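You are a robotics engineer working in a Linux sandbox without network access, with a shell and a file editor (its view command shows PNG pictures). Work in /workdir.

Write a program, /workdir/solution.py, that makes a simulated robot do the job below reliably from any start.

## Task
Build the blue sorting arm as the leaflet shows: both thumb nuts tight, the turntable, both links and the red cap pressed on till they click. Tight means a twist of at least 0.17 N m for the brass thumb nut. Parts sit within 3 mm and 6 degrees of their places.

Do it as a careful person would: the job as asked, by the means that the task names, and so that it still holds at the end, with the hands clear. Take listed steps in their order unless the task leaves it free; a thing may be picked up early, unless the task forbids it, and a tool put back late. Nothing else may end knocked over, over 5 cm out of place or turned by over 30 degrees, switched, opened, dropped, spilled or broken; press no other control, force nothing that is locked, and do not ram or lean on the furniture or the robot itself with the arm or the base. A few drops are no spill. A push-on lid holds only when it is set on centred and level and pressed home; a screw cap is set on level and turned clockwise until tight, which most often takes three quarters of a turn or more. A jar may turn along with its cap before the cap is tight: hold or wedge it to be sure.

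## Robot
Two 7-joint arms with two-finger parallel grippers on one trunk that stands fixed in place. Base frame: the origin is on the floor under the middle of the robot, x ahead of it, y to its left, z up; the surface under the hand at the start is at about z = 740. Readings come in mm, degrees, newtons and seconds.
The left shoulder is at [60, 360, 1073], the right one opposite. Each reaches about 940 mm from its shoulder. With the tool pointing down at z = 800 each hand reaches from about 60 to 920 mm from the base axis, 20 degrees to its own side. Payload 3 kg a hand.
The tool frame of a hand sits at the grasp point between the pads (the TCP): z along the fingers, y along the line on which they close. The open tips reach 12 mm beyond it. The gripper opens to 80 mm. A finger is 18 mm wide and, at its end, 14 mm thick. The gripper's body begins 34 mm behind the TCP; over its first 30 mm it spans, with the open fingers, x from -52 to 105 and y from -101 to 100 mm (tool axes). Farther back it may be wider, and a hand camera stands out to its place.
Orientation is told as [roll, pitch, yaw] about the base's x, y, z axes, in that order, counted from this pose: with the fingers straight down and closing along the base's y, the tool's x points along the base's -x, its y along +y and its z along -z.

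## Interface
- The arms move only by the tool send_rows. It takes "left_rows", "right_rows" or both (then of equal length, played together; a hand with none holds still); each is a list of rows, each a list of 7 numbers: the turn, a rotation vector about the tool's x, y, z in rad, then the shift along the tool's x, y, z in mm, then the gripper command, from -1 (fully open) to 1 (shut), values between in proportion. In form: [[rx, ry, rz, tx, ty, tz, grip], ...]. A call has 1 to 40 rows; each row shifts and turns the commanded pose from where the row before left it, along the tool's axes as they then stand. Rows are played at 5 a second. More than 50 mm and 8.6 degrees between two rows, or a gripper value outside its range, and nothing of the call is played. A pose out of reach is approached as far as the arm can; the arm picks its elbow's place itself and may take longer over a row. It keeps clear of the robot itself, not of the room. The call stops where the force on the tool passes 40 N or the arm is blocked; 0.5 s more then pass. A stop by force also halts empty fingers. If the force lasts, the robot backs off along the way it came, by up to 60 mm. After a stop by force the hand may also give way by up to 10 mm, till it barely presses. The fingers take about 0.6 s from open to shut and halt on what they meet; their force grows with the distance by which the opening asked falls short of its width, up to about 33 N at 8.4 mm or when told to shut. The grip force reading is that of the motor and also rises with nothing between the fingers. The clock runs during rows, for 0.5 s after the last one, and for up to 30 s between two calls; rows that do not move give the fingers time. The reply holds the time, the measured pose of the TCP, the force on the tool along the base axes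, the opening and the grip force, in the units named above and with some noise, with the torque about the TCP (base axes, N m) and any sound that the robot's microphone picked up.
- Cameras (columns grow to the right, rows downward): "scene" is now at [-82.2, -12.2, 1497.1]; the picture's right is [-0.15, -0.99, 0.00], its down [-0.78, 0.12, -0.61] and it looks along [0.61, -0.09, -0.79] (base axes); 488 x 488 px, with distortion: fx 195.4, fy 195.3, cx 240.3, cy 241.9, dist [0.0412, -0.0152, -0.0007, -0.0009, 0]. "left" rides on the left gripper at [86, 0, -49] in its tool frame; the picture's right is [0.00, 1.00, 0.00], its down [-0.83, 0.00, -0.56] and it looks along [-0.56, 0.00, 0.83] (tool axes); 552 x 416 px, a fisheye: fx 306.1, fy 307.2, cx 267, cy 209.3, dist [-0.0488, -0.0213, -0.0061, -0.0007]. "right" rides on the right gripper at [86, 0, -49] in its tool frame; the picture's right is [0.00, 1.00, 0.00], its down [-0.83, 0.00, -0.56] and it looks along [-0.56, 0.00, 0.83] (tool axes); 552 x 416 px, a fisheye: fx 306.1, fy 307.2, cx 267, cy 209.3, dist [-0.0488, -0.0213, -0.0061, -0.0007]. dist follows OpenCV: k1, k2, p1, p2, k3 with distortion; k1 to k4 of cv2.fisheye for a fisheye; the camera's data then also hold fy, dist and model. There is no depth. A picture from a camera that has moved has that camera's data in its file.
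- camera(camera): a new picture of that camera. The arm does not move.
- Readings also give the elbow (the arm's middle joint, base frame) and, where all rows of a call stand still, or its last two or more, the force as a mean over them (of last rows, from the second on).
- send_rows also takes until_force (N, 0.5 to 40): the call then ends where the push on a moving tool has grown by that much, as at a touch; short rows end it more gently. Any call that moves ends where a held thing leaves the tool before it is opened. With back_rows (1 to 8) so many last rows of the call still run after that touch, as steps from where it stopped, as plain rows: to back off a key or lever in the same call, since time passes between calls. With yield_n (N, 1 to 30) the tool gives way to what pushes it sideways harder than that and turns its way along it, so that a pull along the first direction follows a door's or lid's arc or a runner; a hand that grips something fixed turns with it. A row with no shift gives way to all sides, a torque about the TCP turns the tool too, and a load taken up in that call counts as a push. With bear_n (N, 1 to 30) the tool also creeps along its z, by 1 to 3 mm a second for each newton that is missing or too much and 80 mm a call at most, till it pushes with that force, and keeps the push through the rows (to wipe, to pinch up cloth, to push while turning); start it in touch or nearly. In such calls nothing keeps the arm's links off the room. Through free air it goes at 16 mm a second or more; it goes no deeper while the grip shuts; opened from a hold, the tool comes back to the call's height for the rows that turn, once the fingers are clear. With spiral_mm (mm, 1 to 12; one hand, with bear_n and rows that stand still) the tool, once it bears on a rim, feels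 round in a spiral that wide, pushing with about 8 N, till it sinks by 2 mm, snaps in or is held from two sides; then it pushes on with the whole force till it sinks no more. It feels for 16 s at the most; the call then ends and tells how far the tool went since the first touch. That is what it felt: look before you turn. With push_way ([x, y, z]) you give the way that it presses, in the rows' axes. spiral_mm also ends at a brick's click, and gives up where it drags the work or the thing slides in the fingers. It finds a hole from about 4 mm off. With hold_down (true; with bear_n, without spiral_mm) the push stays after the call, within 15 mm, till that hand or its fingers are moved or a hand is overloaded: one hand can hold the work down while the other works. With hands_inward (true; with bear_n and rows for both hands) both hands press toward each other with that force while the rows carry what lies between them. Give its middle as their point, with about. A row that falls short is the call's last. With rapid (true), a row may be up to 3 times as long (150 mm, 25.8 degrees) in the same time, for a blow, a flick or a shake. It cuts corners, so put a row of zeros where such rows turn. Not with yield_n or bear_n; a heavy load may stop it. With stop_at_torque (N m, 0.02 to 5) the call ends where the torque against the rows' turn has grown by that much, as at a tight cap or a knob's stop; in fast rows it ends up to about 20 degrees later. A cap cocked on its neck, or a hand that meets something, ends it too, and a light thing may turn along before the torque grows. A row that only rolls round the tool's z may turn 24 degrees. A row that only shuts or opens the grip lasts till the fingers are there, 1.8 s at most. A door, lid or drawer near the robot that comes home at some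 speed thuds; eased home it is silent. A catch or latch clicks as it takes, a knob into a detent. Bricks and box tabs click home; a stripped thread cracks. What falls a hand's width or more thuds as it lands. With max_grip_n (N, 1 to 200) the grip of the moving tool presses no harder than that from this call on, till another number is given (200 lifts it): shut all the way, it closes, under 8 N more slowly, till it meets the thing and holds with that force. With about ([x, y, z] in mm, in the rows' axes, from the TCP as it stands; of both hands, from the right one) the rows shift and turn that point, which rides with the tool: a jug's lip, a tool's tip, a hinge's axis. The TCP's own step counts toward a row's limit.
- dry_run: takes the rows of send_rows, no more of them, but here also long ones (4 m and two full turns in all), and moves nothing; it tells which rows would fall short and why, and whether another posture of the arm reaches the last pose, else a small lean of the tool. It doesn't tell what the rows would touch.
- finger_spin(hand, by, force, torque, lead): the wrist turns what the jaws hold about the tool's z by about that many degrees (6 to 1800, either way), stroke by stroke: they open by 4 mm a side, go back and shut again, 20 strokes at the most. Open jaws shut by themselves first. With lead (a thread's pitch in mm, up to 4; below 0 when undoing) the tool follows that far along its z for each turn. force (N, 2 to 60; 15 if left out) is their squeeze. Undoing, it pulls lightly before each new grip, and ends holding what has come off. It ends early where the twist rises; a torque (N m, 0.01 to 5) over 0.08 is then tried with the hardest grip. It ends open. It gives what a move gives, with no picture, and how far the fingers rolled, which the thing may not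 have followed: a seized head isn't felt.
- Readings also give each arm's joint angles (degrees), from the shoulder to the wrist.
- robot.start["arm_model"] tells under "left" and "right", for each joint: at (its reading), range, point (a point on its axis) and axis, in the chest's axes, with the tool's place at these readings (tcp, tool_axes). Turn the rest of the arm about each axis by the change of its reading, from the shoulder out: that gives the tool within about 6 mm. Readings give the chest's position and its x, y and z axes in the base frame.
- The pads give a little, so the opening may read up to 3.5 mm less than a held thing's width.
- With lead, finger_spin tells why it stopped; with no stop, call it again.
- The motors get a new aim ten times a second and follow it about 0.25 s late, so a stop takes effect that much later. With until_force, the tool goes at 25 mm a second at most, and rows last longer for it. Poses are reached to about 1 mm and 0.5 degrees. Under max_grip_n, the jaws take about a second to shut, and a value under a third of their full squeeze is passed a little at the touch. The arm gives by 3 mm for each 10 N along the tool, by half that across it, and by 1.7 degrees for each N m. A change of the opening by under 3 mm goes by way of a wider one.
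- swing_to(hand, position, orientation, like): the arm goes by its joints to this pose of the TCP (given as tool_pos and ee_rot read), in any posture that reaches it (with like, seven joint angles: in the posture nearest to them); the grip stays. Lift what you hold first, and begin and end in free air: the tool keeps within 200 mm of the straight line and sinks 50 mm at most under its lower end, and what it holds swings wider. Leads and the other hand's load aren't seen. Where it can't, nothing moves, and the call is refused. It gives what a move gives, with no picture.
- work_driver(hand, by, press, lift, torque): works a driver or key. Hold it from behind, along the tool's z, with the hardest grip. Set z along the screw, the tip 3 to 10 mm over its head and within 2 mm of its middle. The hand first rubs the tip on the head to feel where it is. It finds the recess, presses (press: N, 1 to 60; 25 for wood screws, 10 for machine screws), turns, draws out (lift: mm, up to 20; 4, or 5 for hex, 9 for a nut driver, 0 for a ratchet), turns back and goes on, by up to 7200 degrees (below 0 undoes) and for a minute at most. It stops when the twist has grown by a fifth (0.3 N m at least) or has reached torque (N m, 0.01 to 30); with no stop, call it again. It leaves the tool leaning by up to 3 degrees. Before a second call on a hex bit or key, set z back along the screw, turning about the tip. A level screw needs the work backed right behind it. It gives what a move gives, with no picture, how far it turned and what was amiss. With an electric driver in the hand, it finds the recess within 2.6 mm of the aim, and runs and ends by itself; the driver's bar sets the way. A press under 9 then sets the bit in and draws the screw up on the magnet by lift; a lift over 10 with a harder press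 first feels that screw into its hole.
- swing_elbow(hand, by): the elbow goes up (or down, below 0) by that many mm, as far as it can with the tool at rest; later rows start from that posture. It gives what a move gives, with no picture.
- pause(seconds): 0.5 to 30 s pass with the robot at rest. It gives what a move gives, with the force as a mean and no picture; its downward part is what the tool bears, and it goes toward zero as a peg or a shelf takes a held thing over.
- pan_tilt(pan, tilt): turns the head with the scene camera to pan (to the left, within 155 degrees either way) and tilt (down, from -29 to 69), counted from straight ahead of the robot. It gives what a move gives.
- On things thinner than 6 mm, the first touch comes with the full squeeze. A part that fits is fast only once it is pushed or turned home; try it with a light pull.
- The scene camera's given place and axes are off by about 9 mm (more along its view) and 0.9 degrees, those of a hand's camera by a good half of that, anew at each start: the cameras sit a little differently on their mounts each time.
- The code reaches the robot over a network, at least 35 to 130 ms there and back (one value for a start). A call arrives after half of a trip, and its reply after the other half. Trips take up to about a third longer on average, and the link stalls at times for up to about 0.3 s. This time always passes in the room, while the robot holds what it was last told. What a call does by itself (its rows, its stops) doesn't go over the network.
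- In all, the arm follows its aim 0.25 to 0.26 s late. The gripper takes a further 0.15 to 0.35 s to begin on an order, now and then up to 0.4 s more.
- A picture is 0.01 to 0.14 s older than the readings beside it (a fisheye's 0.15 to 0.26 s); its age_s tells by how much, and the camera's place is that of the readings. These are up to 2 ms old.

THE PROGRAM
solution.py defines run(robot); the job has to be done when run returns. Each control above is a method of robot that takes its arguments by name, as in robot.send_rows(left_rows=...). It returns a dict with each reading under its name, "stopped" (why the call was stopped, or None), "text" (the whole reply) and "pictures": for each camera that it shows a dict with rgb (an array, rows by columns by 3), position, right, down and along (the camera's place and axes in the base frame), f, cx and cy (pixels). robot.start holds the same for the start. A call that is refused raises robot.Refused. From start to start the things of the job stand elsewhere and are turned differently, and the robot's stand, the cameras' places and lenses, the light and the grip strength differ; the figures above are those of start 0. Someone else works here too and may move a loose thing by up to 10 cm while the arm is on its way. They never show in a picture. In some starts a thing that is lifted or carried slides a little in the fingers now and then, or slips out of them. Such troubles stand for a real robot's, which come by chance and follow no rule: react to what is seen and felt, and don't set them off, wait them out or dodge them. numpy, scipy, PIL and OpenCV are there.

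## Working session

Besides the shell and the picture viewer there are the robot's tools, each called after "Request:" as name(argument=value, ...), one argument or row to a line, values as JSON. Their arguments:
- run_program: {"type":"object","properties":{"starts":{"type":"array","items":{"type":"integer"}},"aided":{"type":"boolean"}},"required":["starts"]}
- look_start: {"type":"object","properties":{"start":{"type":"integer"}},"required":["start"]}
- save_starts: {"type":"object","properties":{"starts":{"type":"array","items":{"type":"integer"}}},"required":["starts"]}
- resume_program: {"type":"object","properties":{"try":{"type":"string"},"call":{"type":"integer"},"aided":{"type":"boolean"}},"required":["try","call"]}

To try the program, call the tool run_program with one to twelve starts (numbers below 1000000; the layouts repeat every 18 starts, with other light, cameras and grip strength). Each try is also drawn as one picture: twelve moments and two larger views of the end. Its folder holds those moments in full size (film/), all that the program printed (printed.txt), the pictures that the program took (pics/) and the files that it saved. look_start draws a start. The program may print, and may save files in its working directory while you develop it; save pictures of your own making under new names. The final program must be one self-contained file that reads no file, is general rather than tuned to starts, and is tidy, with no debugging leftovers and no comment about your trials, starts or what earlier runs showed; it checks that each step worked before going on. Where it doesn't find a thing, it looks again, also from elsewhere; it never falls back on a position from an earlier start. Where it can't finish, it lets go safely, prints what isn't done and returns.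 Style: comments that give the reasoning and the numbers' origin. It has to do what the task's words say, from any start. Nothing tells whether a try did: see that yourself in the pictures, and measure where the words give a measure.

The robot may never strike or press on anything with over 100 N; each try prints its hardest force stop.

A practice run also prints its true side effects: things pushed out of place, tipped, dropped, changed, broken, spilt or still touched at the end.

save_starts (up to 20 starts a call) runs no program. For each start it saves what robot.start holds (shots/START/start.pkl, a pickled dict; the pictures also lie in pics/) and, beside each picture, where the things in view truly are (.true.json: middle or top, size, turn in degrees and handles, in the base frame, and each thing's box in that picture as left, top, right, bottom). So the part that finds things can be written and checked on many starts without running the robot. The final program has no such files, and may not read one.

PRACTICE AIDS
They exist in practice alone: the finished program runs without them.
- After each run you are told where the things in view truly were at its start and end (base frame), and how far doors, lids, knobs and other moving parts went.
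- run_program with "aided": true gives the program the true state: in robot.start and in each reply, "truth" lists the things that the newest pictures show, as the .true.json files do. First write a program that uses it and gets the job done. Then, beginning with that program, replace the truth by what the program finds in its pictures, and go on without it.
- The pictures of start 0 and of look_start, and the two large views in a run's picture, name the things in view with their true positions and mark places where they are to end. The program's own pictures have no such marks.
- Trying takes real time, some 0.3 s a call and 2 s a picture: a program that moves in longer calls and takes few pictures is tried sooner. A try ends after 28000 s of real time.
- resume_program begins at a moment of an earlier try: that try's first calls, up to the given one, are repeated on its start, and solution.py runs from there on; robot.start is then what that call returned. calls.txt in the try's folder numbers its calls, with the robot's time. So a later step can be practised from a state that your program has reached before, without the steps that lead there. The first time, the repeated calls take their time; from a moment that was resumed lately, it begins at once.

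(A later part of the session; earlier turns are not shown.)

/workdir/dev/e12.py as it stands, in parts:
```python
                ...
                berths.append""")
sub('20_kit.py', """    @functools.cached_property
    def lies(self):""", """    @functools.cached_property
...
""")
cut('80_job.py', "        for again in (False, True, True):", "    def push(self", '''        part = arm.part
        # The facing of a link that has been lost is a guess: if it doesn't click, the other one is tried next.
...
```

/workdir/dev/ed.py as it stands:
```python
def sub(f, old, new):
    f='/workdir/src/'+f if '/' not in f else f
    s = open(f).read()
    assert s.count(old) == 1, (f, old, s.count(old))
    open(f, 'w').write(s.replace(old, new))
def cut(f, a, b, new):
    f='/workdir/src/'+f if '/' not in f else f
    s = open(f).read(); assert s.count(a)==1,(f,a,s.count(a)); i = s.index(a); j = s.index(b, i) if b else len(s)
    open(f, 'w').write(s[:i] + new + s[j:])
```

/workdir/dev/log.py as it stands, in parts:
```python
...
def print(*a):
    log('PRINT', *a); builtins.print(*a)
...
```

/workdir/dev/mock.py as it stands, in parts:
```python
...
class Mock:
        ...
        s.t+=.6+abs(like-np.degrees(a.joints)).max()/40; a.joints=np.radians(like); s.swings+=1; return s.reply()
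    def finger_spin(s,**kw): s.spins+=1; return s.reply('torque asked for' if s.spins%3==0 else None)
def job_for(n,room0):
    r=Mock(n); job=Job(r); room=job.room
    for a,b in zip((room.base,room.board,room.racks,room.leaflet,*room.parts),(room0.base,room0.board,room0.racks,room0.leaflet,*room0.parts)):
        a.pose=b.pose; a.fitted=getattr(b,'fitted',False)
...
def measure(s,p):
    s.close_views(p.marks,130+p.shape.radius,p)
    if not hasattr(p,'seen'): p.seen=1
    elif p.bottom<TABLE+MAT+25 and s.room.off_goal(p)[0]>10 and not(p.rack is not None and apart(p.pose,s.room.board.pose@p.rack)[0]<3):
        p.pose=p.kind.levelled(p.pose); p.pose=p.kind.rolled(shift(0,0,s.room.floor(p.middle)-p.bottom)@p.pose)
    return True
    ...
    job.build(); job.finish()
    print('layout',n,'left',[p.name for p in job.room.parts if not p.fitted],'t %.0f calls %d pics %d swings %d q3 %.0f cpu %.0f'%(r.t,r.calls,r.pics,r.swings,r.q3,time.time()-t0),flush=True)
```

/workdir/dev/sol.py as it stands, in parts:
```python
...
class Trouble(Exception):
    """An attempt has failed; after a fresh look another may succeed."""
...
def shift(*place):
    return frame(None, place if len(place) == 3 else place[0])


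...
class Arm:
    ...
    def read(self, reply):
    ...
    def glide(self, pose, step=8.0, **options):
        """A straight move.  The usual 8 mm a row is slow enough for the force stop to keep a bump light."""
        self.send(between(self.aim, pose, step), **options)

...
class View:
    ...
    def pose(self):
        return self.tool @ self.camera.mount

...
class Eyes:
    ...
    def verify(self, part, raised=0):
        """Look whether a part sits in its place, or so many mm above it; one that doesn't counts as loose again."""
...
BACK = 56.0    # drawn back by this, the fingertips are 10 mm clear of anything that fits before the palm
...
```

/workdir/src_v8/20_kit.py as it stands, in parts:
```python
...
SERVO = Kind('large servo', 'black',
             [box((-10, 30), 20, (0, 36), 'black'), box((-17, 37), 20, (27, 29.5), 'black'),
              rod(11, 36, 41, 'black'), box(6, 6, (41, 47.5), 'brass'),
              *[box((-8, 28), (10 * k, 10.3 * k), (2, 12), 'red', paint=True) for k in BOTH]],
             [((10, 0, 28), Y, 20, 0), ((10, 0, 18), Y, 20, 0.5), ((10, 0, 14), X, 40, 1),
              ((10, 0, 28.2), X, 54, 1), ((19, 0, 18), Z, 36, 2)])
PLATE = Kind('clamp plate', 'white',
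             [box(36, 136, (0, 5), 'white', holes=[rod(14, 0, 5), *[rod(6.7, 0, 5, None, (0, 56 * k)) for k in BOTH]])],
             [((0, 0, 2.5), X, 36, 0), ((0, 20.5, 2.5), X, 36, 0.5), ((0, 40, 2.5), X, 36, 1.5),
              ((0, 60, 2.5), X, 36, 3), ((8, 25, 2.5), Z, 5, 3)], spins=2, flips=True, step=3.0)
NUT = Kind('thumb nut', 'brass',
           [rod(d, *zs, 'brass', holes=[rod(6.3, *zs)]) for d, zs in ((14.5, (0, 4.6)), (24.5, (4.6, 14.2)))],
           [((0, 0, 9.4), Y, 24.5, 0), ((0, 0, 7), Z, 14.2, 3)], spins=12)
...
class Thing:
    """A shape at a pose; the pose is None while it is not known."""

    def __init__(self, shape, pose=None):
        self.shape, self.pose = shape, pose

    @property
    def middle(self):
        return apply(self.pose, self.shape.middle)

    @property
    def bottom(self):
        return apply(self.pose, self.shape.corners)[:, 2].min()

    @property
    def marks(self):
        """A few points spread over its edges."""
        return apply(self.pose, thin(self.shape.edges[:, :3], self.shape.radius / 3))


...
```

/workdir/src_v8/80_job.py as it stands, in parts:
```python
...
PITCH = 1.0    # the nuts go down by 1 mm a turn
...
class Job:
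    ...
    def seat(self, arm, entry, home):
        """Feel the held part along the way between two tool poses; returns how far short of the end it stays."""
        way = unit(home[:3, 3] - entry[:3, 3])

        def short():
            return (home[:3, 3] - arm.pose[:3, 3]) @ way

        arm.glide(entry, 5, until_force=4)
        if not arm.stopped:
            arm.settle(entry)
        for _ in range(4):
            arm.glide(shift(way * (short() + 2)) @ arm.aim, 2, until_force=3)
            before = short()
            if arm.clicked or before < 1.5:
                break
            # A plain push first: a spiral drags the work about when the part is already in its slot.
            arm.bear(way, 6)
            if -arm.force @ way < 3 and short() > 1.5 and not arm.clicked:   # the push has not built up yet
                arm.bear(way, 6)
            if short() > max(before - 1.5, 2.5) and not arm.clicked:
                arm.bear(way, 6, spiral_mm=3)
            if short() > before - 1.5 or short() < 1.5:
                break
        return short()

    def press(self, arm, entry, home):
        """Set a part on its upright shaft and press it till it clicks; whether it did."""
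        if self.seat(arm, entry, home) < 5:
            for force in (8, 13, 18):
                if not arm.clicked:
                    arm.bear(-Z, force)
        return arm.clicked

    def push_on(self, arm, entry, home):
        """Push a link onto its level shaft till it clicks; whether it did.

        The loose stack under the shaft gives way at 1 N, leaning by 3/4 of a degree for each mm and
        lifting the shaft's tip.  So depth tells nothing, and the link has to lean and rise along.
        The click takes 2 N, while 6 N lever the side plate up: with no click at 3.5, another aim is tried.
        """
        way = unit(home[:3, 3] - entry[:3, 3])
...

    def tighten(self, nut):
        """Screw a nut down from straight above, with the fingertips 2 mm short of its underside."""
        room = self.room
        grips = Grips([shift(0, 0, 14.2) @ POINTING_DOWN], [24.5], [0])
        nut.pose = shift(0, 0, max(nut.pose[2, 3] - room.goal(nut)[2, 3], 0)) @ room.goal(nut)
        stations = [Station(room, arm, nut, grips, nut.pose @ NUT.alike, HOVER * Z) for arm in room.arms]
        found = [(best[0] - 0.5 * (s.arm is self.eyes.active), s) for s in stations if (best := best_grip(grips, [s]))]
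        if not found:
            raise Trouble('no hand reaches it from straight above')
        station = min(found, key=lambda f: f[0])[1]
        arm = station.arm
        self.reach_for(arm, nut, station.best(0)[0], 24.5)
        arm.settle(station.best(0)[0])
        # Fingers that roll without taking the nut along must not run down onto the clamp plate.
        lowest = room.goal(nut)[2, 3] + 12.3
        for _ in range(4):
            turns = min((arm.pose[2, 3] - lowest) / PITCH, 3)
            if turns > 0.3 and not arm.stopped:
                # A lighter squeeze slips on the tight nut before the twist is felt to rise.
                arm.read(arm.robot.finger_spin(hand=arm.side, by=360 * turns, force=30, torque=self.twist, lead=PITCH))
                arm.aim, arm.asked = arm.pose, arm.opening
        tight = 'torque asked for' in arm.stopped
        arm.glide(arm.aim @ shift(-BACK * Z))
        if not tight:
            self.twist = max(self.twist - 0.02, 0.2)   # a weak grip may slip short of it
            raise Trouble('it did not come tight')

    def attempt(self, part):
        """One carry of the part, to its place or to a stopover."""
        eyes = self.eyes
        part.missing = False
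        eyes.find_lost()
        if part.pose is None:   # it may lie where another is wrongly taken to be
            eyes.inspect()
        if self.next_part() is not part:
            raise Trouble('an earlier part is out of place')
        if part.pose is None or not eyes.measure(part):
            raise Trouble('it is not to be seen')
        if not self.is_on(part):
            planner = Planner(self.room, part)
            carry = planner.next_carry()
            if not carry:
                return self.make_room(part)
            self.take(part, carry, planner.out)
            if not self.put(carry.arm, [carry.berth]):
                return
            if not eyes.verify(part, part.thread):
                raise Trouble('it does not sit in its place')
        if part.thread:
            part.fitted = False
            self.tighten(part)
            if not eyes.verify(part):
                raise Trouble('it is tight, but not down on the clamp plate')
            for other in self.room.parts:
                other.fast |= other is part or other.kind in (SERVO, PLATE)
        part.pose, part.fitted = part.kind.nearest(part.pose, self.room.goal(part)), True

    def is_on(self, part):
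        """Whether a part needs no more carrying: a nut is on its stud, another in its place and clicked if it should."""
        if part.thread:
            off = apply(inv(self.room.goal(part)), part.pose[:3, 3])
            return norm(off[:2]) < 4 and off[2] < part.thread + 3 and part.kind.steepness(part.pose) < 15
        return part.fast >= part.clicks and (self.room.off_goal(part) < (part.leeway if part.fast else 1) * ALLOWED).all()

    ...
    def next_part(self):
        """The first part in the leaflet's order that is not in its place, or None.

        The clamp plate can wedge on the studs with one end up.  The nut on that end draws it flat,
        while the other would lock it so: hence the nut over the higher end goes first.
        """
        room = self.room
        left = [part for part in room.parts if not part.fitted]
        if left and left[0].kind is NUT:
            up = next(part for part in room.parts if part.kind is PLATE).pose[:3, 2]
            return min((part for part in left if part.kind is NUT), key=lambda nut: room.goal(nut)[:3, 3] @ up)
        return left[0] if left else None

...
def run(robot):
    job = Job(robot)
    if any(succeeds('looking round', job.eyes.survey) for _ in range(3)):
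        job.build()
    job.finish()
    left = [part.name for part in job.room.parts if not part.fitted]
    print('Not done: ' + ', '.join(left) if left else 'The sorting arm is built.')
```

View /workdir/dev/v104.png

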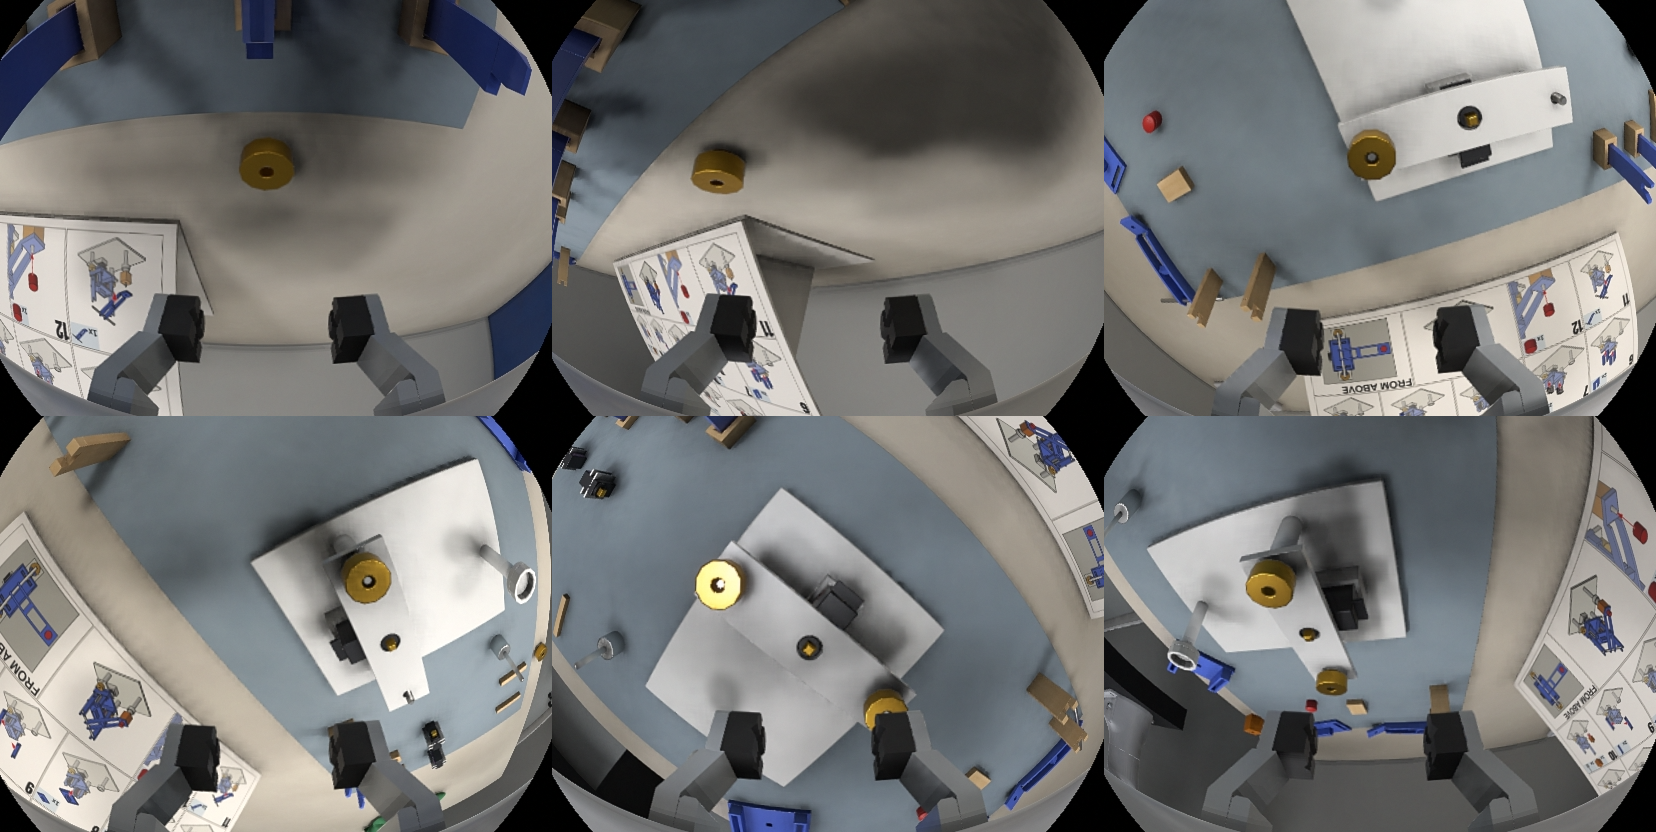

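```bash
cd /workdir/dev; cat > e13.py <<'E'
from ed import *
sub('20_kit.py', """    @property
    def leeway(self):""", """    @property
    def done(self):
        return self.fitted and (self.fast or not self.thread)

    @property
    def leeway(self):""")
sub('80_job.py', '''    def tighten(self, nut):
        """Screw a nut down from straight above, with the fingertips 2 mm short of its underside."""
''', '''    def screw(self, nut, most):
        """Screw a nut down till it is tight, or by so many turns at the most; whether it is tight.

        The hand comes from straight above, with the fingertips 2 mm short of the nut's underside.
        """
''')
cut('80_job.py', "        for _ in range(4):\n            turns = min(", "    def attempt", '''        for _ in range(4):
            turns = min((arm.pose[2, 3] - lowest) / PITCH, 3, most)
            if turns > 0.3 and not arm.stopped:
                # A lighter squeeze slips on the tight nut before the twist is felt to rise.
                reply = arm.robot.finger_spin(hand=arm.side, by=360 * turns, force=30, torque=self.twist, lead=PITCH)
                arm.read(reply)
                arm.aim, arm.asked, most = arm.pose, arm.opening, most - reply['fingers rolled'] / 360
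        tight = 'torque asked for' in arm.stopped
        arm.glide(arm.aim @ shift(-BACK * Z))
        if not tight and most > 1:
            self.twist = max(self.twist - 0.02, 0.2)   # a weak grip may slip short of it
            raise Trouble('it did not come tight')
        return tight

    def fasten(self, nut, fresh):
        """Screw down a nut that is on its stud; fresh: it has only just been set on.

        The clamp plate can wedge on the studs with one end up.  The nut on that end draws it flat,
        while a tight one on the other would lock it so.  Hence the first nut is run down to 0.6 of a
        turn short of the plate, and tightened only after the second.
        """
        nut.fitted = False
        first = fresh and not any(part.fitted for part in self.room.parts if part.kind is NUT)
        tight = self.screw(nut, nut.thread / PITCH - 0.6 if first else math.inf)
        if not self.eyes.verify(nut):
            raise Trouble('it is not down on the clamp plate')
        for part in self.room.parts:
            part.fast |= tight and (part is nut or part.kind in (SERVO, PLATE))

''')
sub('80_job.py', """        if part.pose is None or not eyes.measure(part):
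            raise Trouble('it is not to be seen')
        if not self.is_on(part):
""", """        if part.pose is None or not (part.fitted or eyes.measure(part)):
            raise Trouble('it is not to be seen')
        if loose := not self.is_on(part):
""")
cut('80_job.py', "            part.fitted = False\n            self.tighten(part)", "        part.pose, part.fitted = part.kind.nearest", "            self.fasten(part, loose)\n")
cut('80_job.py', '''        """The first part in the leaflet's order that is not in its place, or None.''', "        return left[0] if left else None", '''        """The first part in the leaflet's order that is not done, or None.  Both nuts go on before the first is tightened."""
        left = [part for part in self.room.parts if not part.done]
        if left and left[0].kind is NUT:
            return min((part for part in left if part.kind is NUT), key=lambda nut: nut.fitted)
''')
sub('80_job.py', "for part in job.room.parts if not part.fitted]", "for part in job.room.parts if not part.done]")
sub('/workdir/dev/mock.py', "    def finger_spin(s,**kw): s.spins+=1; return s.reply('torque asked for' if s.spins%3==0 else None)",
"""    def finger_spin(s,**kw):
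        a=s.arms[kw['hand']]; s.nuts=getattr(s,'nuts',{}); k=round(a.pose[1,3]/20); had=s.nuts.get(k,0); by=min(kw['by'],2160-had); s.nuts[k]=had+by
        print('      spin',kw['hand'],k,round(kw['by']),round(had+by),flush=True)
        return {**s.reply('torque asked for' if by<kw['by'] or had+by>=2160 else None),'fingers rolled':by}""")
sub('/workdir/dev/mock.py', "if not p.fitted],'t", "if not p.done],'t")
E
python3 e13.py; cd ..; ./build.sh; sed -n '/    def screw/,/    def build/p' src/80_job.py; cd dev; export OMP_NUM_THREADS=1 OPENBLAS_NUM_THREADS=1; (timeout 80 python3 mock.py 14 > m1.txt 2>&1 &) ; timeout 80 python3 mock.py 0 > m2.txt 2>&1; sleep 6; cat m1.txt m2.txt
```

```text
    def screw(self, nut, most):
        """Screw a nut down till it is tight, or by so many turns at the most; whether it is tight.

        The hand comes from straight above, with the fingertips 2 mm short of the nut's underside.
        """
        room = self.room
        grips = Grips([shift(0, 0, 14.2) @ POINTING_DOWN], [24.5], [0])
        nut.pose = shift(0, 0, max(nut.pose[2, 3] - room.goal(nut)[2, 3], 0)) @ room.goal(nut)
        stations = [Station(room, arm, nut, grips, nut.pose @ NUT.alike, HOVER * Z) for arm in room.arms]
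        found = [(best[0] - 0.5 * (s.arm is self.eyes.active), s) for s in stations if (best := best_grip(grips, [s]))]
        if not found:
            raise Trouble('no hand reaches it from straight above')
        station = min(found, key=lambda f: f[0])[1]
        arm = station.arm
        self.reach_for(arm, nut, station.best(0)[0], 24.5)
        arm.settle(station.best(0)[0])
        # Fingers that roll without taking the nut along must not run down onto the clamp plate.
        lowest = room.goal(nut)[2, 3] + 12.3
        for _ in range(4):
            turns = min((arm.pose[2, 3] - lowest) / PITCH, 3, most)
            if turns > 0.3 and not arm.stopped:
                # A lighter squeeze slips on the tight nut before the twist is felt to rise.
                reply = arm.robot.finger_spin(hand=arm.side, by=360 * turns, force=30, torque=self.twist, lead=PITCH)
                arm.read(reply)
                arm.aim, arm.asked, most = arm.pose, arm.opening, most - reply['fingers rolled'] / 360
        tight = 'torque asked for' in arm.stopped
        arm.glide(arm.aim @ shift(-BACK * Z))
        if not tight and most > 1:
            self.twist = max(self.twist - 0.02, 0.2)   # a weak grip may slip short of it
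            raise Trouble('it did not come tight')
        return tight

    def fasten(self, nut, fresh):
        """Screw down a nut that is on its stud; fresh: it has only just been set on.

        The clamp plate can wedge on the studs with one end up.  The nut on that end draws it flat,
        while a tight one on the other would lock it so.  Hence the first nut is run down to 0.6 of a
        turn short of the plate, and tightened only after the second.
        """
        nut.fitted = False
        first = fresh and not any(part.fitted for part in self.room.parts if part.kind is NUT)
        tight = self.screw(nut, nut.thread / PITCH - 0.6 if first else math.inf)
        if not self.eyes.verify(nut):
            raise Trouble('it is not down on the clamp plate')
        for part in self.room.parts:
            part.fast |= tight and (part is nut or part.kind in (SERVO, PLATE))

    def attempt(self, part):
        """One carry of the part, to its place or to a stopover."""
        eyes = self.eyes
        part.missing = False
        eyes.find_lost()
        if part.pose is None:   # it may lie where another is wrongly taken to be
            eyes.inspect()
        if self.next_part() is not part:
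            raise Trouble('an earlier part is out of place')
        if part.pose is None or not (part.fitted or eyes.measure(part)):
            raise Trouble('it is not to be seen')
        if loose := not self.is_on(part):
            planner = Planner(self.room, part)
            carry = planner.next_carry()
            if not carry:
                return self.make_room(part)
            self.take(part, carry, planner.out)
            if not self.put(carry.arm, [carry.berth]):
                return
            if not eyes.verify(part, part.thread):
                raise Trouble('it does not sit in its place')
        if part.thread:
            self.fasten(part, loose)
        part.pose, part.fitted = part.kind.nearest(part.pose, self.room.goal(part)), True

    def is_on(self, part):
        """Whether a part needs no more carrying: a nut is on its stud, another in its place and clicked if it should."""
        if part.thread:
            off = apply(inv(self.room.goal(part)), part.pose[:3, 3])
            return norm(off[:2]) < 4 and off[2] < part.thread + 3 and part.kind.steepness(part.pose) < 15
        return part.fast >= part.clicks and (self.room.off_goal(part) < (part.leeway if part.fast else 1) * ALLOWED).all()

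    def advance(self, part):
        """One step toward having a part in its place."""
        room, eyes = self.room, self.eyes
        self.free_hands()
        if part.balked:   # the fault may be with what it goes into
            part.balked = False
            eyes.inspect()
            for mate in part.mates:
                if mate.fitted:
                    eyes.verify(mate)
        self.attempt(part)
        if part.fitted:
            for arm in room.arms:
                arm.shunned.clear()
            eyes.recheck(eyes.build_views)
            if not self.next_part():
                eyes.inspect()

    def next_part(self):
        """The first part in the leaflet's order that is not done, or None.  Both nuts go on before the first is tightened."""
        left = [part for part in self.room.parts if not part.done]
        if left and left[0].kind is NUT:
            return min((part for part in left if part.kind is NUT), key=lambda nut: nut.fitted)
        return left[0] if left else None

    def build(self):
      spin left 1 1080 1080
      spin left 1 864 1944
      spin right -5 1080 1080
      spin right -5 1080 2160
      spin right 1 684 2160
      spin left -2 1080 1080
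      spin left -2 864 1944
      spin right -8 1080 1080
      spin right -8 1080 2160
      spin right -2 684 2160
layout 0 left [] t 757 calls 468 pics 121 swings 7 q3 48 cpu 27
```

```bash
cd /workdir; cat dev/m1.txt | tail -n 2; rm -rf src_v9; cp -r src src_v9; cmp solution.py dev/sol.py && echo "no tail"; grep -n "tighten(" solution.py
```

```text
      spin right 1 684 2160
layout 14 left [] t 715 calls 459 pics 121 swings 8 q3 44 cpu 34
no tail
```

Request:
run_program(
  starts=[104,109,110,112,113,114,116,117,119,121,124],
)

```text
start 104: the program ran to its end; ended at 783 s after 358 calls; force stops 0; side effects: none; picture: runs/040_start104/film.png
truly, at the start (base frame, mm): large servo middle [488.0, 227.0, 764.0], turned 174.0 degrees; white clamp plate middle [565.0, 190.0, 759.0], turned -90.0 degrees; blue side plate middle [780.0, 255.0, 778.0], turned -90.0 degrees; small servo middle [700.0, 248.0, 763.0], turned -180.0 degrees; blue side plate middle [780.0, 200.0, 778.0], turned -90.0 degrees; small servo middle [700.0, 168.0, 763.0], turned 0.0 degrees; blue bridge middle [624.0, -369.0, 757.0], turned 18.0 degrees; round electromagnet middle [599.0, 75.0, 780.0], turned -63.0 degrees; wooden magnet head middle [495.0, -350.0, 755.0], turned 33.0 degrees; blue forearm middle [768.0, -380.0, 761.0], turned -97.0 degrees; brass thumb nut middle [878.0, 201.0, 747.0], turned -125.0 degrees; brass thumb nut middle [496.0, 165.0, 747.0], turned 160.0 degrees; blue turntable middle [526.0, -146.0, 759.0], turned 125.0 degrees; blue forked link middle [795.0, 140.0, 791.0], turned -180.0 degrees; blue forked link middle [795.0, 90.0, 791.0], turned 0.0 degrees; red end cap middle [639.0, -264.0, 756.0], turned -93.0 degrees
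truly, at the end (base frame, mm): large servo middle [730.0, -45.0, 781.0], turned -89.0 degrees; white clamp plate middle [719.0, -45.0, 796.0], turned -90.0 degrees; blue side plate middle [780.0, 255.0, 778.0], turned -90.0 degrees; small servo middle [700.0, 248.0, 763.0], turned -180.0 degrees; blue side plate middle [780.0, 200.0, 778.0], turned -90.0 degrees; small servo middle [700.0, 167.0, 763.0], turned 0.0 degrees; blue bridge middle [624.0, -369.0, 757.0], turned 18.0 degrees; round electromagnet middle [599.0, 75.0, 780.0], turned -63.0 degrees; wooden magnet head middle [495.0, -350.0, 755.0], turned 33.0 degrees; blue forearm middle [768.0, -380.0, 761.0], turned -97.0 degrees; brass thumb nut middle [720.0, -101.0, 805.0], turned -138.0 degrees; brass thumb nut middle [720.0, 11.0, 806.0], turned -32.0 degrees; blue turntable middle [526.0, -146.0, 759.0], turned 125.0 degrees; blue forked link middle [795.0, 140.0, 791.0], turned -180.0 degrees; blue forked link middle [795.0, 90.0, 791.0], turned 0.0 degrees; red end cap middle [639.0, -264.0, 756.0], turned -93.0 degrees
left thumb nut: no hand reaches it from straight above
left thumb nut: no hand reaches it from straight above
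left thumb nut: no hand reaches it from straight above
left thumb nut: no hand reaches it from straight above
left thumb nut: no hand reaches it from straight above
left thumb nut: no hand reaches it from straight above
left thumb nut: no hand reaches it from straight above
left thumb nut: no hand reaches it from straight above
left thumb nut: no hand reaches it from straight above
left thumb nut: no hand reaches it from straight above
left thumb nut: no hand reaches it from straight above
left thumb nut: no hand reaches it from straight above
left thumb nut: no hand reaches it from straight above
left thumb nut: no hand reaches it from straight above
left thumb nut: no hand reaches it from straight above
Not done: left thumb nut, turntable, right side plate, left side plate, right small servo, left small servo, bridge, right link, left link, electromagnet, wooden head, forearm, red cap

start 109: the program ran to its end; ended at 1441 s after 729 calls; force stops 0; side effects: none; picture: runs/040_start109/film.png
truly, at the start (base frame, mm): large servo middle [436.0, -96.0, 773.0], turned -95.0 degrees; white clamp plate middle [465.0, 140.0, 759.0], turned -90.0 degrees; blue side plate middle [680.0, 205.0, 778.0], turned -90.0 degrees; small servo middle [600.0, 198.0, 763.0], turned 180.0 degrees; blue side plate middle [680.0, 150.0, 778.0], turned -90.0 degrees; small servo middle [600.0, 117.0, 763.0], turned 0.0 degrees; blue bridge middle [431.0, -347.0, 757.0], turned -101.0 degrees; round electromagnet middle [399.0, -251.0, 772.0], turned 156.0 degrees; wooden magnet head middle [535.0, -386.0, 764.0], turned 70.0 degrees; blue forearm middle [651.0, -330.0, 786.0], turned -90.0 degrees; brass thumb nut middle [583.0, 30.0, 756.0], turned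 5.0 degrees; brass thumb nut middle [469.0, 16.0, 756.0], turned 94.0 degrees; blue turntable middle [470.0, -240.0, 759.0], turned -90.0 degrees; blue forked link middle [695.0, 90.0, 791.0], turned 180.0 degrees; blue forked link middle [695.0, 40.0, 791.0], turned 0.0 degrees; red end cap middle [542.0, 21.0, 756.0], turned -162.0 degrees
truly, at the end (base frame, mm): large servo middle [629.0, -95.0, 781.0], turned -89.0 degrees; white clamp plate middle [619.0, -95.0, 796.0], turned -90.0 degrees; blue side plate middle [619.0, -63.0, 834.0], turned -89.0 degrees; small servo middle [619.0, -60.0, 837.0], turned -180.0 degrees; blue side plate middle [620.0, -127.0, 834.0], turned -89.0 degrees; small servo middle [620.0, -130.0, 837.0], turned 1.0 degrees; blue bridge middle [620.0, -95.0, 861.0], turned -89.0 degrees; round electromagnet middle [509.0, -95.0, 840.0], turned 165.0 degrees; wooden magnet head middle [510.0, -96.0, 843.0], turned 90.0 degrees; blue forearm middle [560.0, -95.0, 887.0], turned -89.0 degrees; brass thumb nut middle [619.0, -39.0, 805.0], turned -79.0 degrees; brass thumb nut middle [619.0, -151.0, 805.0], turned 59.0 degrees; blue turntable middle [619.0, -95.0, 809.0], turned -89.0 degrees; blue forked link middle [618.0, -43.0, 877.0], turned -180.0 degrees; blue forked link middle [620.0, -148.0, 877.0], turned 1.0 degrees; red end cap middle [509.0, -95.0, 871.0], turned 108.0 degrees
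The sorting arm is built.

start 110: the program ran to its end; ended at 1434 s after 785 calls; force stops 0; side effects: none; picture: runs/040_start110/film.png
truly, at the start (base frame, mm): large servo middle [522.0, -126.0, 773.0], turned 90.0 degrees; white clamp plate middle [465.0, 240.0, 759.0], turned -90.0 degrees; blue side plate middle [680.0, 305.0, 778.0], turned -90.0 degrees; small servo middle [600.0, 298.0, 763.0], turned -180.0 degrees; blue side plate middle [680.0, 250.0, 778.0], turned -90.0 degrees; small servo middle [600.0, 217.0, 763.0], turned 0.0 degrees; blue bridge middle [510.0, -329.0, 757.0], turned 90.0 degrees; round electromagnet middle [391.0, -273.0, 772.0], turned -121.0 degrees; wooden magnet head middle [431.0, -349.0, 760.0], turned -144.0 degrees; blue forearm middle [651.0, -230.0, 786.0], turned -90.0 degrees; brass thumb nut middle [539.0, 195.0, 756.0], turned -167.0 degrees; brass thumb nut middle [421.0, 45.0, 756.0], turned -177.0 degrees; blue turntable middle [446.0, -31.0, 759.0], turned -94.0 degrees; blue forked link middle [695.0, 190.0, 791.0], turned -180.0 degrees; blue forked link middle [695.0, 140.0, 791.0], turned 0.0 degrees; red end cap middle [442.0, -187.0, 756.0], turned -16.0 degrees
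truly, at the end (base frame, mm): large servo middle [629.0, 4.0, 781.0], turned -90.0 degrees; white clamp plate middle [620.0, 4.0, 796.0], turned -90.0 degrees; blue side plate middle [619.0, 37.0, 834.0], turned -90.0 degrees; small servo middle [619.0, 40.0, 837.0], turned 180.0 degrees; blue side plate middle [620.0, -27.0, 834.0], turned -89.0 degrees; small servo middle [620.0, -30.0, 837.0], turned 1.0 degrees; blue bridge middle [620.0, 5.0, 861.0], turned 91.0 degrees; round electromagnet middle [509.0, 5.0, 840.0], turned -117.0 degrees; wooden magnet head middle [510.0, 4.0, 843.0], turned 0.0 degrees; blue forearm middle [561.0, 5.0, 887.0], turned -89.0 degrees; brass thumb nut middle [619.0, 61.0, 805.0], turned -169.0 degrees; brass thumb nut middle [619.0, -51.0, 805.0], turned 135.0 degrees; blue turntable middle [619.0, 4.0, 809.0], turned -89.0 degrees; blue forked link middle [619.0, 57.0, 877.0], turned 180.0 degrees; blue forked link middle [621.0, -48.0, 877.0], turned 1.0 degrees; red end cap middle [509.0, 5.0, 871.0], turned -22.0 degrees
The sorting arm is built.

start 112: the program ran to its end; ended at 1410 s after 712 calls; force stops 0; side effects: none; picture: runs/040_start112/film.png
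truly, at the start (base frame, mm): large servo middle [541.0, 15.0, 773.0], turned -66.0 degrees; white clamp plate middle [515.0, 140.0, 759.0], turned -90.0 degrees; blue side plate middle [730.0, 205.0, 778.0], turned -90.0 degrees; small servo middle [650.0, 198.0, 763.0], turned -180.0 degrees; blue side plate middle [730.0, 150.0, 778.0], turned -90.0 degrees; small servo middle [650.0, 118.0, 763.0], turned 0.0 degrees; blue bridge middle [472.0, -439.0, 757.0], turned 80.0 degrees; round electromagnet middle [678.0, 35.0, 780.0], turned -64.0 degrees; wooden magnet head middle [660.0, -220.0, 764.0], turned -90.0 degrees; blue forearm middle [669.0, -441.0, 761.0], turned -162.0 degrees; brass thumb nut middle [456.0, 136.0, 747.0], turned -84.0 degrees; brass thumb nut middle [462.0, -70.0, 751.0], turned 46.0 degrees; blue turntable middle [534.0, -278.0, 759.0], turned 165.0 degrees; blue forked link middle [745.0, 90.0, 791.0], turned -180.0 degrees; blue forked link middle [745.0, 40.0, 791.0], turned 0.0 degrees; red end cap middle [611.0, 32.0, 756.0], turned 65.0 degrees
truly, at the end (base frame, mm): large servo middle [680.0, -95.0, 781.0], turned -90.0 degrees; white clamp plate middle [669.0, -95.0, 796.0], turned -90.0 degrees; blue side plate middle [670.0, -62.0, 834.0], turned -90.0 degrees; small servo middle [670.0, -59.0, 837.0], turned 179.0 degrees; blue side plate middle [670.0, -127.0, 834.0], turned -90.0 degrees; small servo middle [670.0, -129.0, 837.0], turned 0.0 degrees; blue bridge middle [669.0, -94.0, 861.0], turned 90.0 degrees; round electromagnet middle [559.0, -95.0, 840.0], turned -94.0 degrees; wooden magnet head middle [560.0, -95.0, 843.0], turned -90.0 degrees; blue forearm middle [611.0, -95.0, 887.0], turned -90.0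 degrees; brass thumb nut middle [669.0, -150.0, 805.0], turned -73.0 degrees; brass thumb nut middle [669.0, -38.0, 805.0], turned 119.0 degrees; blue turntable middle [670.0, -95.0, 809.0], turned -90.0 degrees; blue forked link middle [670.0, -42.0, 877.0], turned 179.0 degrees; blue forked link middle [670.0, -147.0, 877.0], turned 0.0 degrees; red end cap middle [559.0, -95.0, 871.0], turned 155.0 degrees
The sorting arm is built.

start 113: the program ran to its end; ended at 1310 s after 684 calls; force stops 0; side effects: none; picture: runs/040_start113/film.png
truly, at the start (base frame, mm): large servo middle [432.0, 178.0, 750.0], turned -4.0 degrees; white clamp plate middle [515.0, 290.0, 759.0], turned -90.0 degrees; blue side plate middle [730.0, 355.0, 778.0], turned -90.0 degrees; small servo middle [650.0, 348.0, 763.0], turned 180.0 degrees; blue side plate middle [730.0, 300.0, 778.0], turned -90.0 degrees; small servo middle [650.0, 267.0, 763.0], turned 0.0 degrees; blue bridge middle [472.0, -218.0, 757.0], turned 132.0 degrees; round electromagnet middle [607.0, -278.0, 780.0], turned -2.0 degrees; wooden magnet head middle [576.0, -198.0, 764.0], turned 134.0 degrees; blue forearm middle [701.0, -180.0, 786.0], turned -90.0 degrees; brass thumb nut middle [671.0, 183.0, 756.0], turned -160.0 degrees; brass thumb nut middle [733.0, 410.0, 747.0], turned 114.0 degrees; blue turntable middle [520.0, -90.0, 759.0], turned -90.0 degrees; blue forked link middle [745.0, 240.0, 791.0], turned 180.0 degrees; blue forked link middle [745.0, 190.0, 791.0], turned 0.0 degrees; red end cap middle [572.0, -249.0, 756.0], turned -68.0 degrees
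truly, at the end (base frame, mm): large servo middle [679.0, 54.0, 781.0], turned -89.0 degrees; white clamp plate middle [669.0, 54.0, 796.0], turned -90.0 degrees; blue side plate middle [668.0, 86.0, 834.0], turned -89.0 degrees; small servo middle [668.0, 89.0, 837.0], turned -180.0 degrees; blue side plate middle [669.0, 22.0, 834.0], turned -89.0 degrees; small servo middle [669.0, 19.0, 837.0], turned 1.0 degrees; blue bridge middle [669.0, 54.0, 861.0], turned 91.0 degrees; round electromagnet middle [559.0, 54.0, 840.0], turned 25.0 degrees; wooden magnet head middle [559.0, 54.0, 843.0], turned 180.0 degrees; blue forearm middle [610.0, 55.0, 887.0], turned -90.0 degrees; brass thumb nut middle [669.0, 110.0, 805.0], turned -119.0 degrees; brass thumb nut middle [669.0, -2.0, 805.0], turned 90.0 degrees; blue turntable middle [669.0, 54.0, 809.0], turned -89.0 degrees; blue forked link middle [668.0, 106.0, 877.0], turned -180.0 degrees; blue forked link middle [669.0, 2.0, 877.0], turned 1.0 degrees; red end cap middle [559.0, 54.0, 871.0], turned -139.0 degrees
The sorting arm is built.

start 114: the program ran to its end; ended at 1333 s after 690 calls; force stops 0; side effects: none; picture: runs/040_start114/film.png
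truly, at the start (base frame, mm): large servo middle [399.0, 9.0, 764.0], turned 26.0 degrees; white clamp plate middle [465.0, 240.0, 759.0], turned -90.0 degrees; blue side plate middle [680.0, 305.0, 778.0], turned -90.0 degrees; small servo middle [600.0, 298.0, 763.0], turned -180.0 degrees; blue side plate middle [680.0, 250.0, 778.0], turned -90.0 degrees; small servo middle [600.0, 217.0, 763.0], turned 0.0 degrees; blue bridge middle [508.0, -315.0, 757.0], turned 14.0 degrees; round electromagnet middle [388.0, -72.0, 772.0], turned 29.0 degrees; wooden magnet head middle [486.0, 130.0, 764.0], turned -131.0 degrees; blue forearm middle [641.0, -330.0, 761.0], turned 8.0 degrees; brass thumb nut middle [572.0, 158.0, 756.0], turned -19.0 degrees; brass thumb nut middle [546.0, 391.0, 747.0], turned 55.0 degrees; blue turntable middle [490.0, -159.0, 759.0], turned -95.0 degrees; blue forked link middle [695.0, 190.0, 791.0], turned -180.0 degrees; blue forked link middle [695.0, 140.0, 791.0], turned 0.0 degrees; red end cap middle [710.0, 46.0, 756.0], turned 165.0 degrees
truly, at the end (base frame, mm): large servo middle [629.0, 4.0, 781.0], turned -91.0 degrees; white clamp plate middle [618.0, 4.0, 796.0], turned -90.0 degrees; blue side plate middle [619.0, 36.0, 834.0], turned -91.0 degrees; small servo middle [619.0, 39.0, 837.0], turned 179.0 degrees; blue side plate middle [618.0, -28.0, 834.0], turned -91.0 degrees; small servo middle [619.0, -31.0, 837.0], turned 0.0 degrees; blue bridge middle [619.0, 4.0, 861.0], turned 89.0 degrees; round electromagnet middle [508.0, 5.0, 840.0], turned 21.0 degrees; wooden magnet head middle [508.0, 5.0, 843.0], turned -180.0 degrees; blue forearm middle [559.0, 4.0, 887.0], turned -91.0 degrees; brass thumb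 nut middle [619.0, 60.0, 805.0], turned -30.0 degrees; brass thumb nut middle [618.0, -52.0, 805.0], turned -2.0 degrees; blue turntable middle [619.0, 4.0, 809.0], turned -91.0 degrees; blue forked link middle [619.0, 56.0, 877.0], turned 179.0 degrees; blue forked link middle [618.0, -48.0, 877.0], turned 0.0 degrees; red end cap middle [508.0, 5.0, 871.0], turned -38.0 degrees
The sorting arm is built.

start 116: the program ran to its end; ended at 1544 s after 847 calls; force stops 0; side effects: none; picture: runs/040_start116/film.png
truly, at the start (base frame, mm): large servo middle [541.0, 148.0, 773.0], turned 48.0 degrees; white clamp plate middle [465.0, 190.0, 759.0], turned -90.0 degrees; blue side plate middle [680.0, 255.0, 778.0], turned -90.0 degrees; small servo middle [600.0, 248.0, 763.0], turned -180.0 degrees; blue side plate middle [680.0, 200.0, 778.0], turned -90.0 degrees; small servo middle [600.0, 167.0, 763.0], turned 0.0 degrees; blue bridge middle [472.0, -340.0, 757.0], turned 105.0 degrees; round electromagnet middle [443.0, -174.0, 780.0], turned -117.0 degrees; wooden magnet head middle [393.0, 6.0, 755.0], turned 49.0 degrees; blue forearm middle [651.0, -280.0, 786.0], turned -90.0 degrees; brass thumb nut middle [422.0, 255.0, 756.0], turned 179.0 degrees; brass thumb nut middle [728.0, -8.0, 756.0], turned -141.0 degrees; blue turntable middle [460.0, -233.0, 759.0], turned -6.0 degrees; blue forked link middle [695.0, 140.0, 791.0], turned -180.0 degrees; blue forked link middle [695.0, 90.0, 791.0], turned 0.0 degrees; red end cap middle [443.0, -13.0, 756.0], turned 140.0 degrees
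truly, at the end (base frame, mm): large servo middle [630.0, -45.0, 781.0], turned -90.0 degrees; white clamp plate middle [620.0, -44.0, 796.0], turned -90.0 degrees; blue side plate middle [619.0, -13.0, 834.0], turned -90.0 degrees; small servo middle [619.0, -10.0, 837.0], turned 180.0 degrees; blue side plate middle [620.0, -77.0, 834.0], turned -90.0 degrees; small servo middle [620.0, -80.0, 837.0], turned 0.0 degrees; blue bridge middle [620.0, -45.0, 861.0], turned 90.0 degrees; round electromagnet middle [509.0, -45.0, 840.0], turned -30.0 degrees; wooden magnet head middle [510.0, -45.0, 843.0], turned 90.0 degrees; blue forearm middle [561.0, -44.0, 887.0], turned -90.0 degrees; brass thumb nut middle [620.0, -101.0, 805.0], turned 129.0 degrees; brass thumb nut middle [620.0, 11.0, 805.0], turned 136.0 degrees; blue turntable middle [620.0, -45.0, 809.0], turned 90.0 degrees; blue forked link middle [619.0, 8.0, 877.0], turned 180.0 degrees; blue forked link middle [620.0, -97.0, 877.0], turned 0.0 degrees; red end cap middle [509.0, -45.0, 871.0], turned 148.0 degrees
electromagnet: it slipped out of the fingers
electromagnet: it slipped out of the fingers
The sorting arm is built.

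start 117: the program ran to its end; ended at 2070 s after 1094 calls; force stops 0; side effects: none; picture: runs/040_start117/film.png
truly, at the start (base frame, mm): large servo middle [616.0, 40.0, 773.0], turned -114.0 degrees; white clamp plate middle [565.0, 140.0, 759.0], turned -90.0 degrees; blue side plate middle [780.0, 205.0, 778.0], turned -90.0 degrees; small servo middle [700.0, 198.0, 763.0], turned -180.0 degrees; blue side plate middle [780.0, 150.0, 778.0], turned -90.0 degrees; small servo middle [700.0, 118.0, 763.0], turned 0.0 degrees; blue bridge middle [611.0, -364.0, 757.0], turned -115.0 degrees; round electromagnet middle [555.0, -129.0, 780.0], turned 30.0 degrees; wooden magnet head middle [493.0, -114.0, 755.0], turned 87.0 degrees; blue forearm middle [751.0, -330.0, 786.0], turned -90.0 degrees; brass thumb nut middle [584.0, 288.0, 747.0], turned 101.0 degrees; brass thumb nut middle [512.0, 2.0, 751.0], turned -108.0 degrees; blue turntable middle [544.0, -236.0, 759.0], turned -172.0 degrees; blue forked link middle [795.0, 90.0, 791.0], turned -180.0 degrees; blue forked link middle [795.0, 40.0, 791.0], turned 0.0 degrees; red end cap middle [557.0, -90.0, 756.0], turned 44.0 degrees
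truly, at the end (base frame, mm): large servo middle [730.0, -95.0, 781.0], turned -90.0 degrees; white clamp plate middle [719.0, -95.0, 796.0], turned -90.0 degrees; blue side plate middle [720.0, -63.0, 834.0], turned -89.0 degrees; small servo middle [720.0, -60.0, 837.0], turned 180.0 degrees; blue side plate middle [721.0, -127.0, 834.0], turned -89.0 degrees; small servo middle [721.0, -130.0, 837.0], turned 1.0 degrees; blue bridge middle [720.0, -95.0, 861.0], turned -89.0 degrees; round electromagnet middle [610.0, -95.0, 840.0], turned 49.0 degrees; wooden magnet head middle [610.0, -96.0, 843.0], turned 179.0 degrees; blue forearm middle [661.0, -95.0, 887.0], turned -89.0 degrees; brass thumb nut middle [719.0, -151.0, 805.0], turned 66.0 degrees; brass thumb nut middle [720.0, -39.0, 805.0], turned 100.0 degrees; blue turntable middle [720.0, -95.0, 809.0], turned -89.0 degrees; blue forked link middle [720.0, -43.0, 877.0], turned 180.0 degrees; blue forked link middle [721.0, -147.0, 877.0], turned 1.0 degrees; red end cap middle [610.0, -95.0, 871.0], turned 38.0 degrees
left side plate: it slipped out of the fingers
left link: it is caught on something
left link: it slipped out of the fingers
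left link: it does not go in
red cap: it slipped out of the fingers
The sorting arm is built.

start 119: the program ran to its end; ended at 1454 s after 764 calls; force stops 0; side effects: none; picture: runs/040_start119/film.png
truly, at the start (base frame, mm): large servo middle [533.0, 212.0, 769.0], turned -34.0 degrees; white clamp plate middle [465.0, 90.0, 759.0], turned -90.0 degrees; blue side plate middle [680.0, 155.0, 778.0], turned -90.0 degrees; small servo middle [600.0, 148.0, 763.0], turned 180.0 degrees; blue side plate middle [680.0, 100.0, 778.0], turned -90.0 degrees; small servo middle [600.0, 67.0, 763.0], turned 0.0 degrees; blue bridge middle [429.0, -351.0, 757.0], turned 144.0 degrees; round electromagnet middle [421.0, -107.0, 780.0], turned 5.0 degrees; wooden magnet head middle [535.0, -434.0, 764.0], turned -102.0 degrees; blue forearm middle [651.0, -380.0, 786.0], turned -90.0 degrees; brass thumb nut middle [559.0, 114.0, 756.0], turned -54.0 degrees; brass thumb nut middle [394.0, -41.0, 747.0], turned -105.0 degrees; blue turntable middle [430.0, -212.0, 759.0], turned 111.0 degrees; blue forked link middle [695.0, 40.0, 791.0], turned 180.0 degrees; blue forked link middle [695.0, -10.0, 791.0], turned 0.0 degrees; red end cap middle [671.0, -474.0, 756.0], turned -135.0 degrees
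truly, at the end (base frame, mm): large servo middle [629.0, -144.0, 781.0], turned -89.0 degrees; white clamp plate middle [619.0, -144.0, 796.0], turned -89.0 degrees; blue side plate middle [618.0, -112.0, 834.0], turned -88.0 degrees; small servo middle [618.0, -109.0, 837.0], turned -179.0 degrees; blue side plate middle [620.0, -176.0, 834.0], turned -88.0 degrees; small servo middle [620.0, -179.0, 837.0], turned 2.0 degrees; blue bridge middle [619.0, -144.0, 861.0], turned -88.0 degrees; round electromagnet middle [509.0, -145.0, 840.0], turned -56.0 degrees; wooden magnet head middle [509.0, -146.0, 843.0], turned -90.0 degrees; blue forearm middle [560.0, -144.0, 887.0], turned -89.0 degrees; brass thumb nut middle [618.0, -88.0, 805.0], turned -131.0 degrees; brass thumb nut middle [620.0, -200.0, 805.0], turned 129.0 degrees; blue turntable middle [619.0, -144.0, 809.0], turned 92.0 degrees; blue forked link middle [617.0, -91.0, 877.0], turned -179.0 degrees; blue forked link middle [620.0, -196.0, 877.0], turned 2.0 degrees; red end cap middle [509.0, -145.0, 871.0], turned 157.0 degrees
The sorting arm is built.

start 121: the program ran to its end; ended at 1384 s after 653 calls; force stops 0; side effects: none; picture: runs/040_start121/film.png
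truly, at the start (base frame, mm): large servo middle [604.0, 264.0, 769.0], turned 19.0 degrees; white clamp plate middle [515.0, 140.0, 759.0], turned -90.0 degrees; blue side plate middle [730.0, 205.0, 778.0], turned -90.0 degrees; small servo middle [650.0, 198.0, 763.0], turned -180.0 degrees; blue side plate middle [730.0, 150.0, 778.0], turned -90.0 degrees; small servo middle [650.0, 118.0, 763.0], turned 0.0 degrees; blue bridge middle [545.0, -362.0, 757.0], turned 59.0 degrees; round electromagnet middle [491.0, -82.0, 780.0], turned 147.0 degrees; wooden magnet head middle [660.0, -220.0, 764.0], turned -90.0 degrees; blue forearm middle [701.0, -330.0, 786.0], turned -90.0 degrees; brass thumb nut middle [536.0, 261.0, 747.0], turned -62.0 degrees; brass thumb nut middle [570.0, 153.0, 756.0], turned -54.0 degrees; blue turntable middle [546.0, -231.0, 759.0], turned 107.0 degrees; blue forked link middle [745.0, 90.0, 791.0], turned -180.0 degrees; blue forked link middle [745.0, 40.0, 791.0], turned 0.0 degrees; red end cap middle [446.0, -256.0, 747.0], turned -97.0 degrees
truly, at the end (base frame, mm): large servo middle [679.0, -95.0, 781.0], turned -90.0 degrees; white clamp plate middle [669.0, -95.0, 796.0], turned -90.0 degrees; blue side plate middle [669.0, -63.0, 834.0], turned -91.0 degrees; small servo middle [669.0, -60.0, 837.0], turned 179.0 degrees; blue side plate middle [668.0, -127.0, 834.0], turned -91.0 degrees; small servo middle [668.0, -130.0, 837.0], turned -1.0 degrees; blue bridge middle [669.0, -95.0, 861.0], turned 89.0 degrees; round electromagnet middle [559.0, -95.0, 840.0], turned 112.0 degrees; wooden magnet head middle [559.0, -95.0, 843.0], turned -92.0 degrees; blue forearm middle [610.0, -95.0, 887.0], turned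 -91.0 degrees; brass thumb nut middle [669.0, -151.0, 805.0], turned -117.0 degrees; brass thumb nut middle [669.0, -39.0, 805.0], turned -101.0 degrees; blue turntable middle [669.0, -95.0, 809.0], turned 89.0 degrees; blue forked link middle [669.0, -43.0, 877.0], turned 179.0 degrees; blue forked link middle [668.0, -148.0, 877.0], turned -1.0 degrees; red end cap middle [559.0, -95.0, 871.0], turned 92.0 degrees
The sorting arm is built.

start 124: the program ran to its end; ended at 1438 s after 727 calls; force stops 0; side effects: none; picture: runs/040_start124/film.png
truly, at the start (base frame, mm): large servo middle [433.0, 391.0, 764.0], turned 27.0 degrees; white clamp plate middle [415.0, 240.0, 759.0], turned -90.0 degrees; blue side plate middle [630.0, 305.0, 778.0], turned -90.0 degrees; small servo middle [550.0, 298.0, 763.0], turned -180.0 degrees; blue side plate middle [630.0, 250.0, 778.0], turned -90.0 degrees; small servo middle [550.0, 217.0, 763.0], turned 0.0 degrees; blue bridge middle [469.0, -334.0, 757.0], turned -9.0 degrees; round electromagnet middle [355.0, 16.0, 772.0], turned -112.0 degrees; wooden magnet head middle [574.0, -136.0, 764.0], turned 96.0 degrees; blue forearm middle [601.0, -230.0, 786.0], turned -90.0 degrees; brass thumb nut middle [556.0, 353.0, 751.0], turned 163.0 degrees; brass thumb nut middle [487.0, 163.0, 756.0], turned 26.0 degrees; blue turntable middle [376.0, -137.0, 759.0], turned -93.0 degrees; blue forked link middle [645.0, 190.0, 791.0], turned -180.0 degrees; blue forked link middle [645.0, 140.0, 791.0], turned 0.0 degrees; red end cap middle [357.0, 142.0, 748.0], turned -85.0 degrees
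truly, at the end (base frame, mm): large servo middle [579.0, 6.0, 781.0], turned -90.0 degrees; white clamp plate middle [568.0, 5.0, 796.0], turned -90.0 degrees; blue side plate middle [569.0, 38.0, 834.0], turned -90.0 degrees; small servo middle [568.0, 41.0, 837.0], turned 179.0 degrees; blue side plate middle [569.0, -27.0, 834.0], turned -90.0 degrees; small servo middle [568.0, -29.0, 837.0], turned 0.0 degrees; blue bridge middle [569.0, 6.0, 861.0], turned 90.0 degrees; round electromagnet middle [458.0, 5.0, 840.0], turned -66.0 degrees; wooden magnet head middle [458.0, 5.0, 843.0], turned 89.0 degrees; blue forearm middle [509.0, 6.0, 887.0], turned -90.0 degrees; brass thumb nut middle [568.0, -51.0, 805.0], turned -53.0 degrees; brass thumb nut middle [568.0, 61.0, 805.0], turned -28.0 degrees; blue turntable middle [569.0, 6.0, 809.0], turned -90.0 degrees; blue forked link middle [568.0, 58.0, 877.0], turned 179.0 degrees; blue forked link middle [568.0, -47.0, 877.0], turned 0.0 degrees; red end cap middle [458.0, 5.0, 871.0], turned 30.0 degrees
The sorting arm is built.
```

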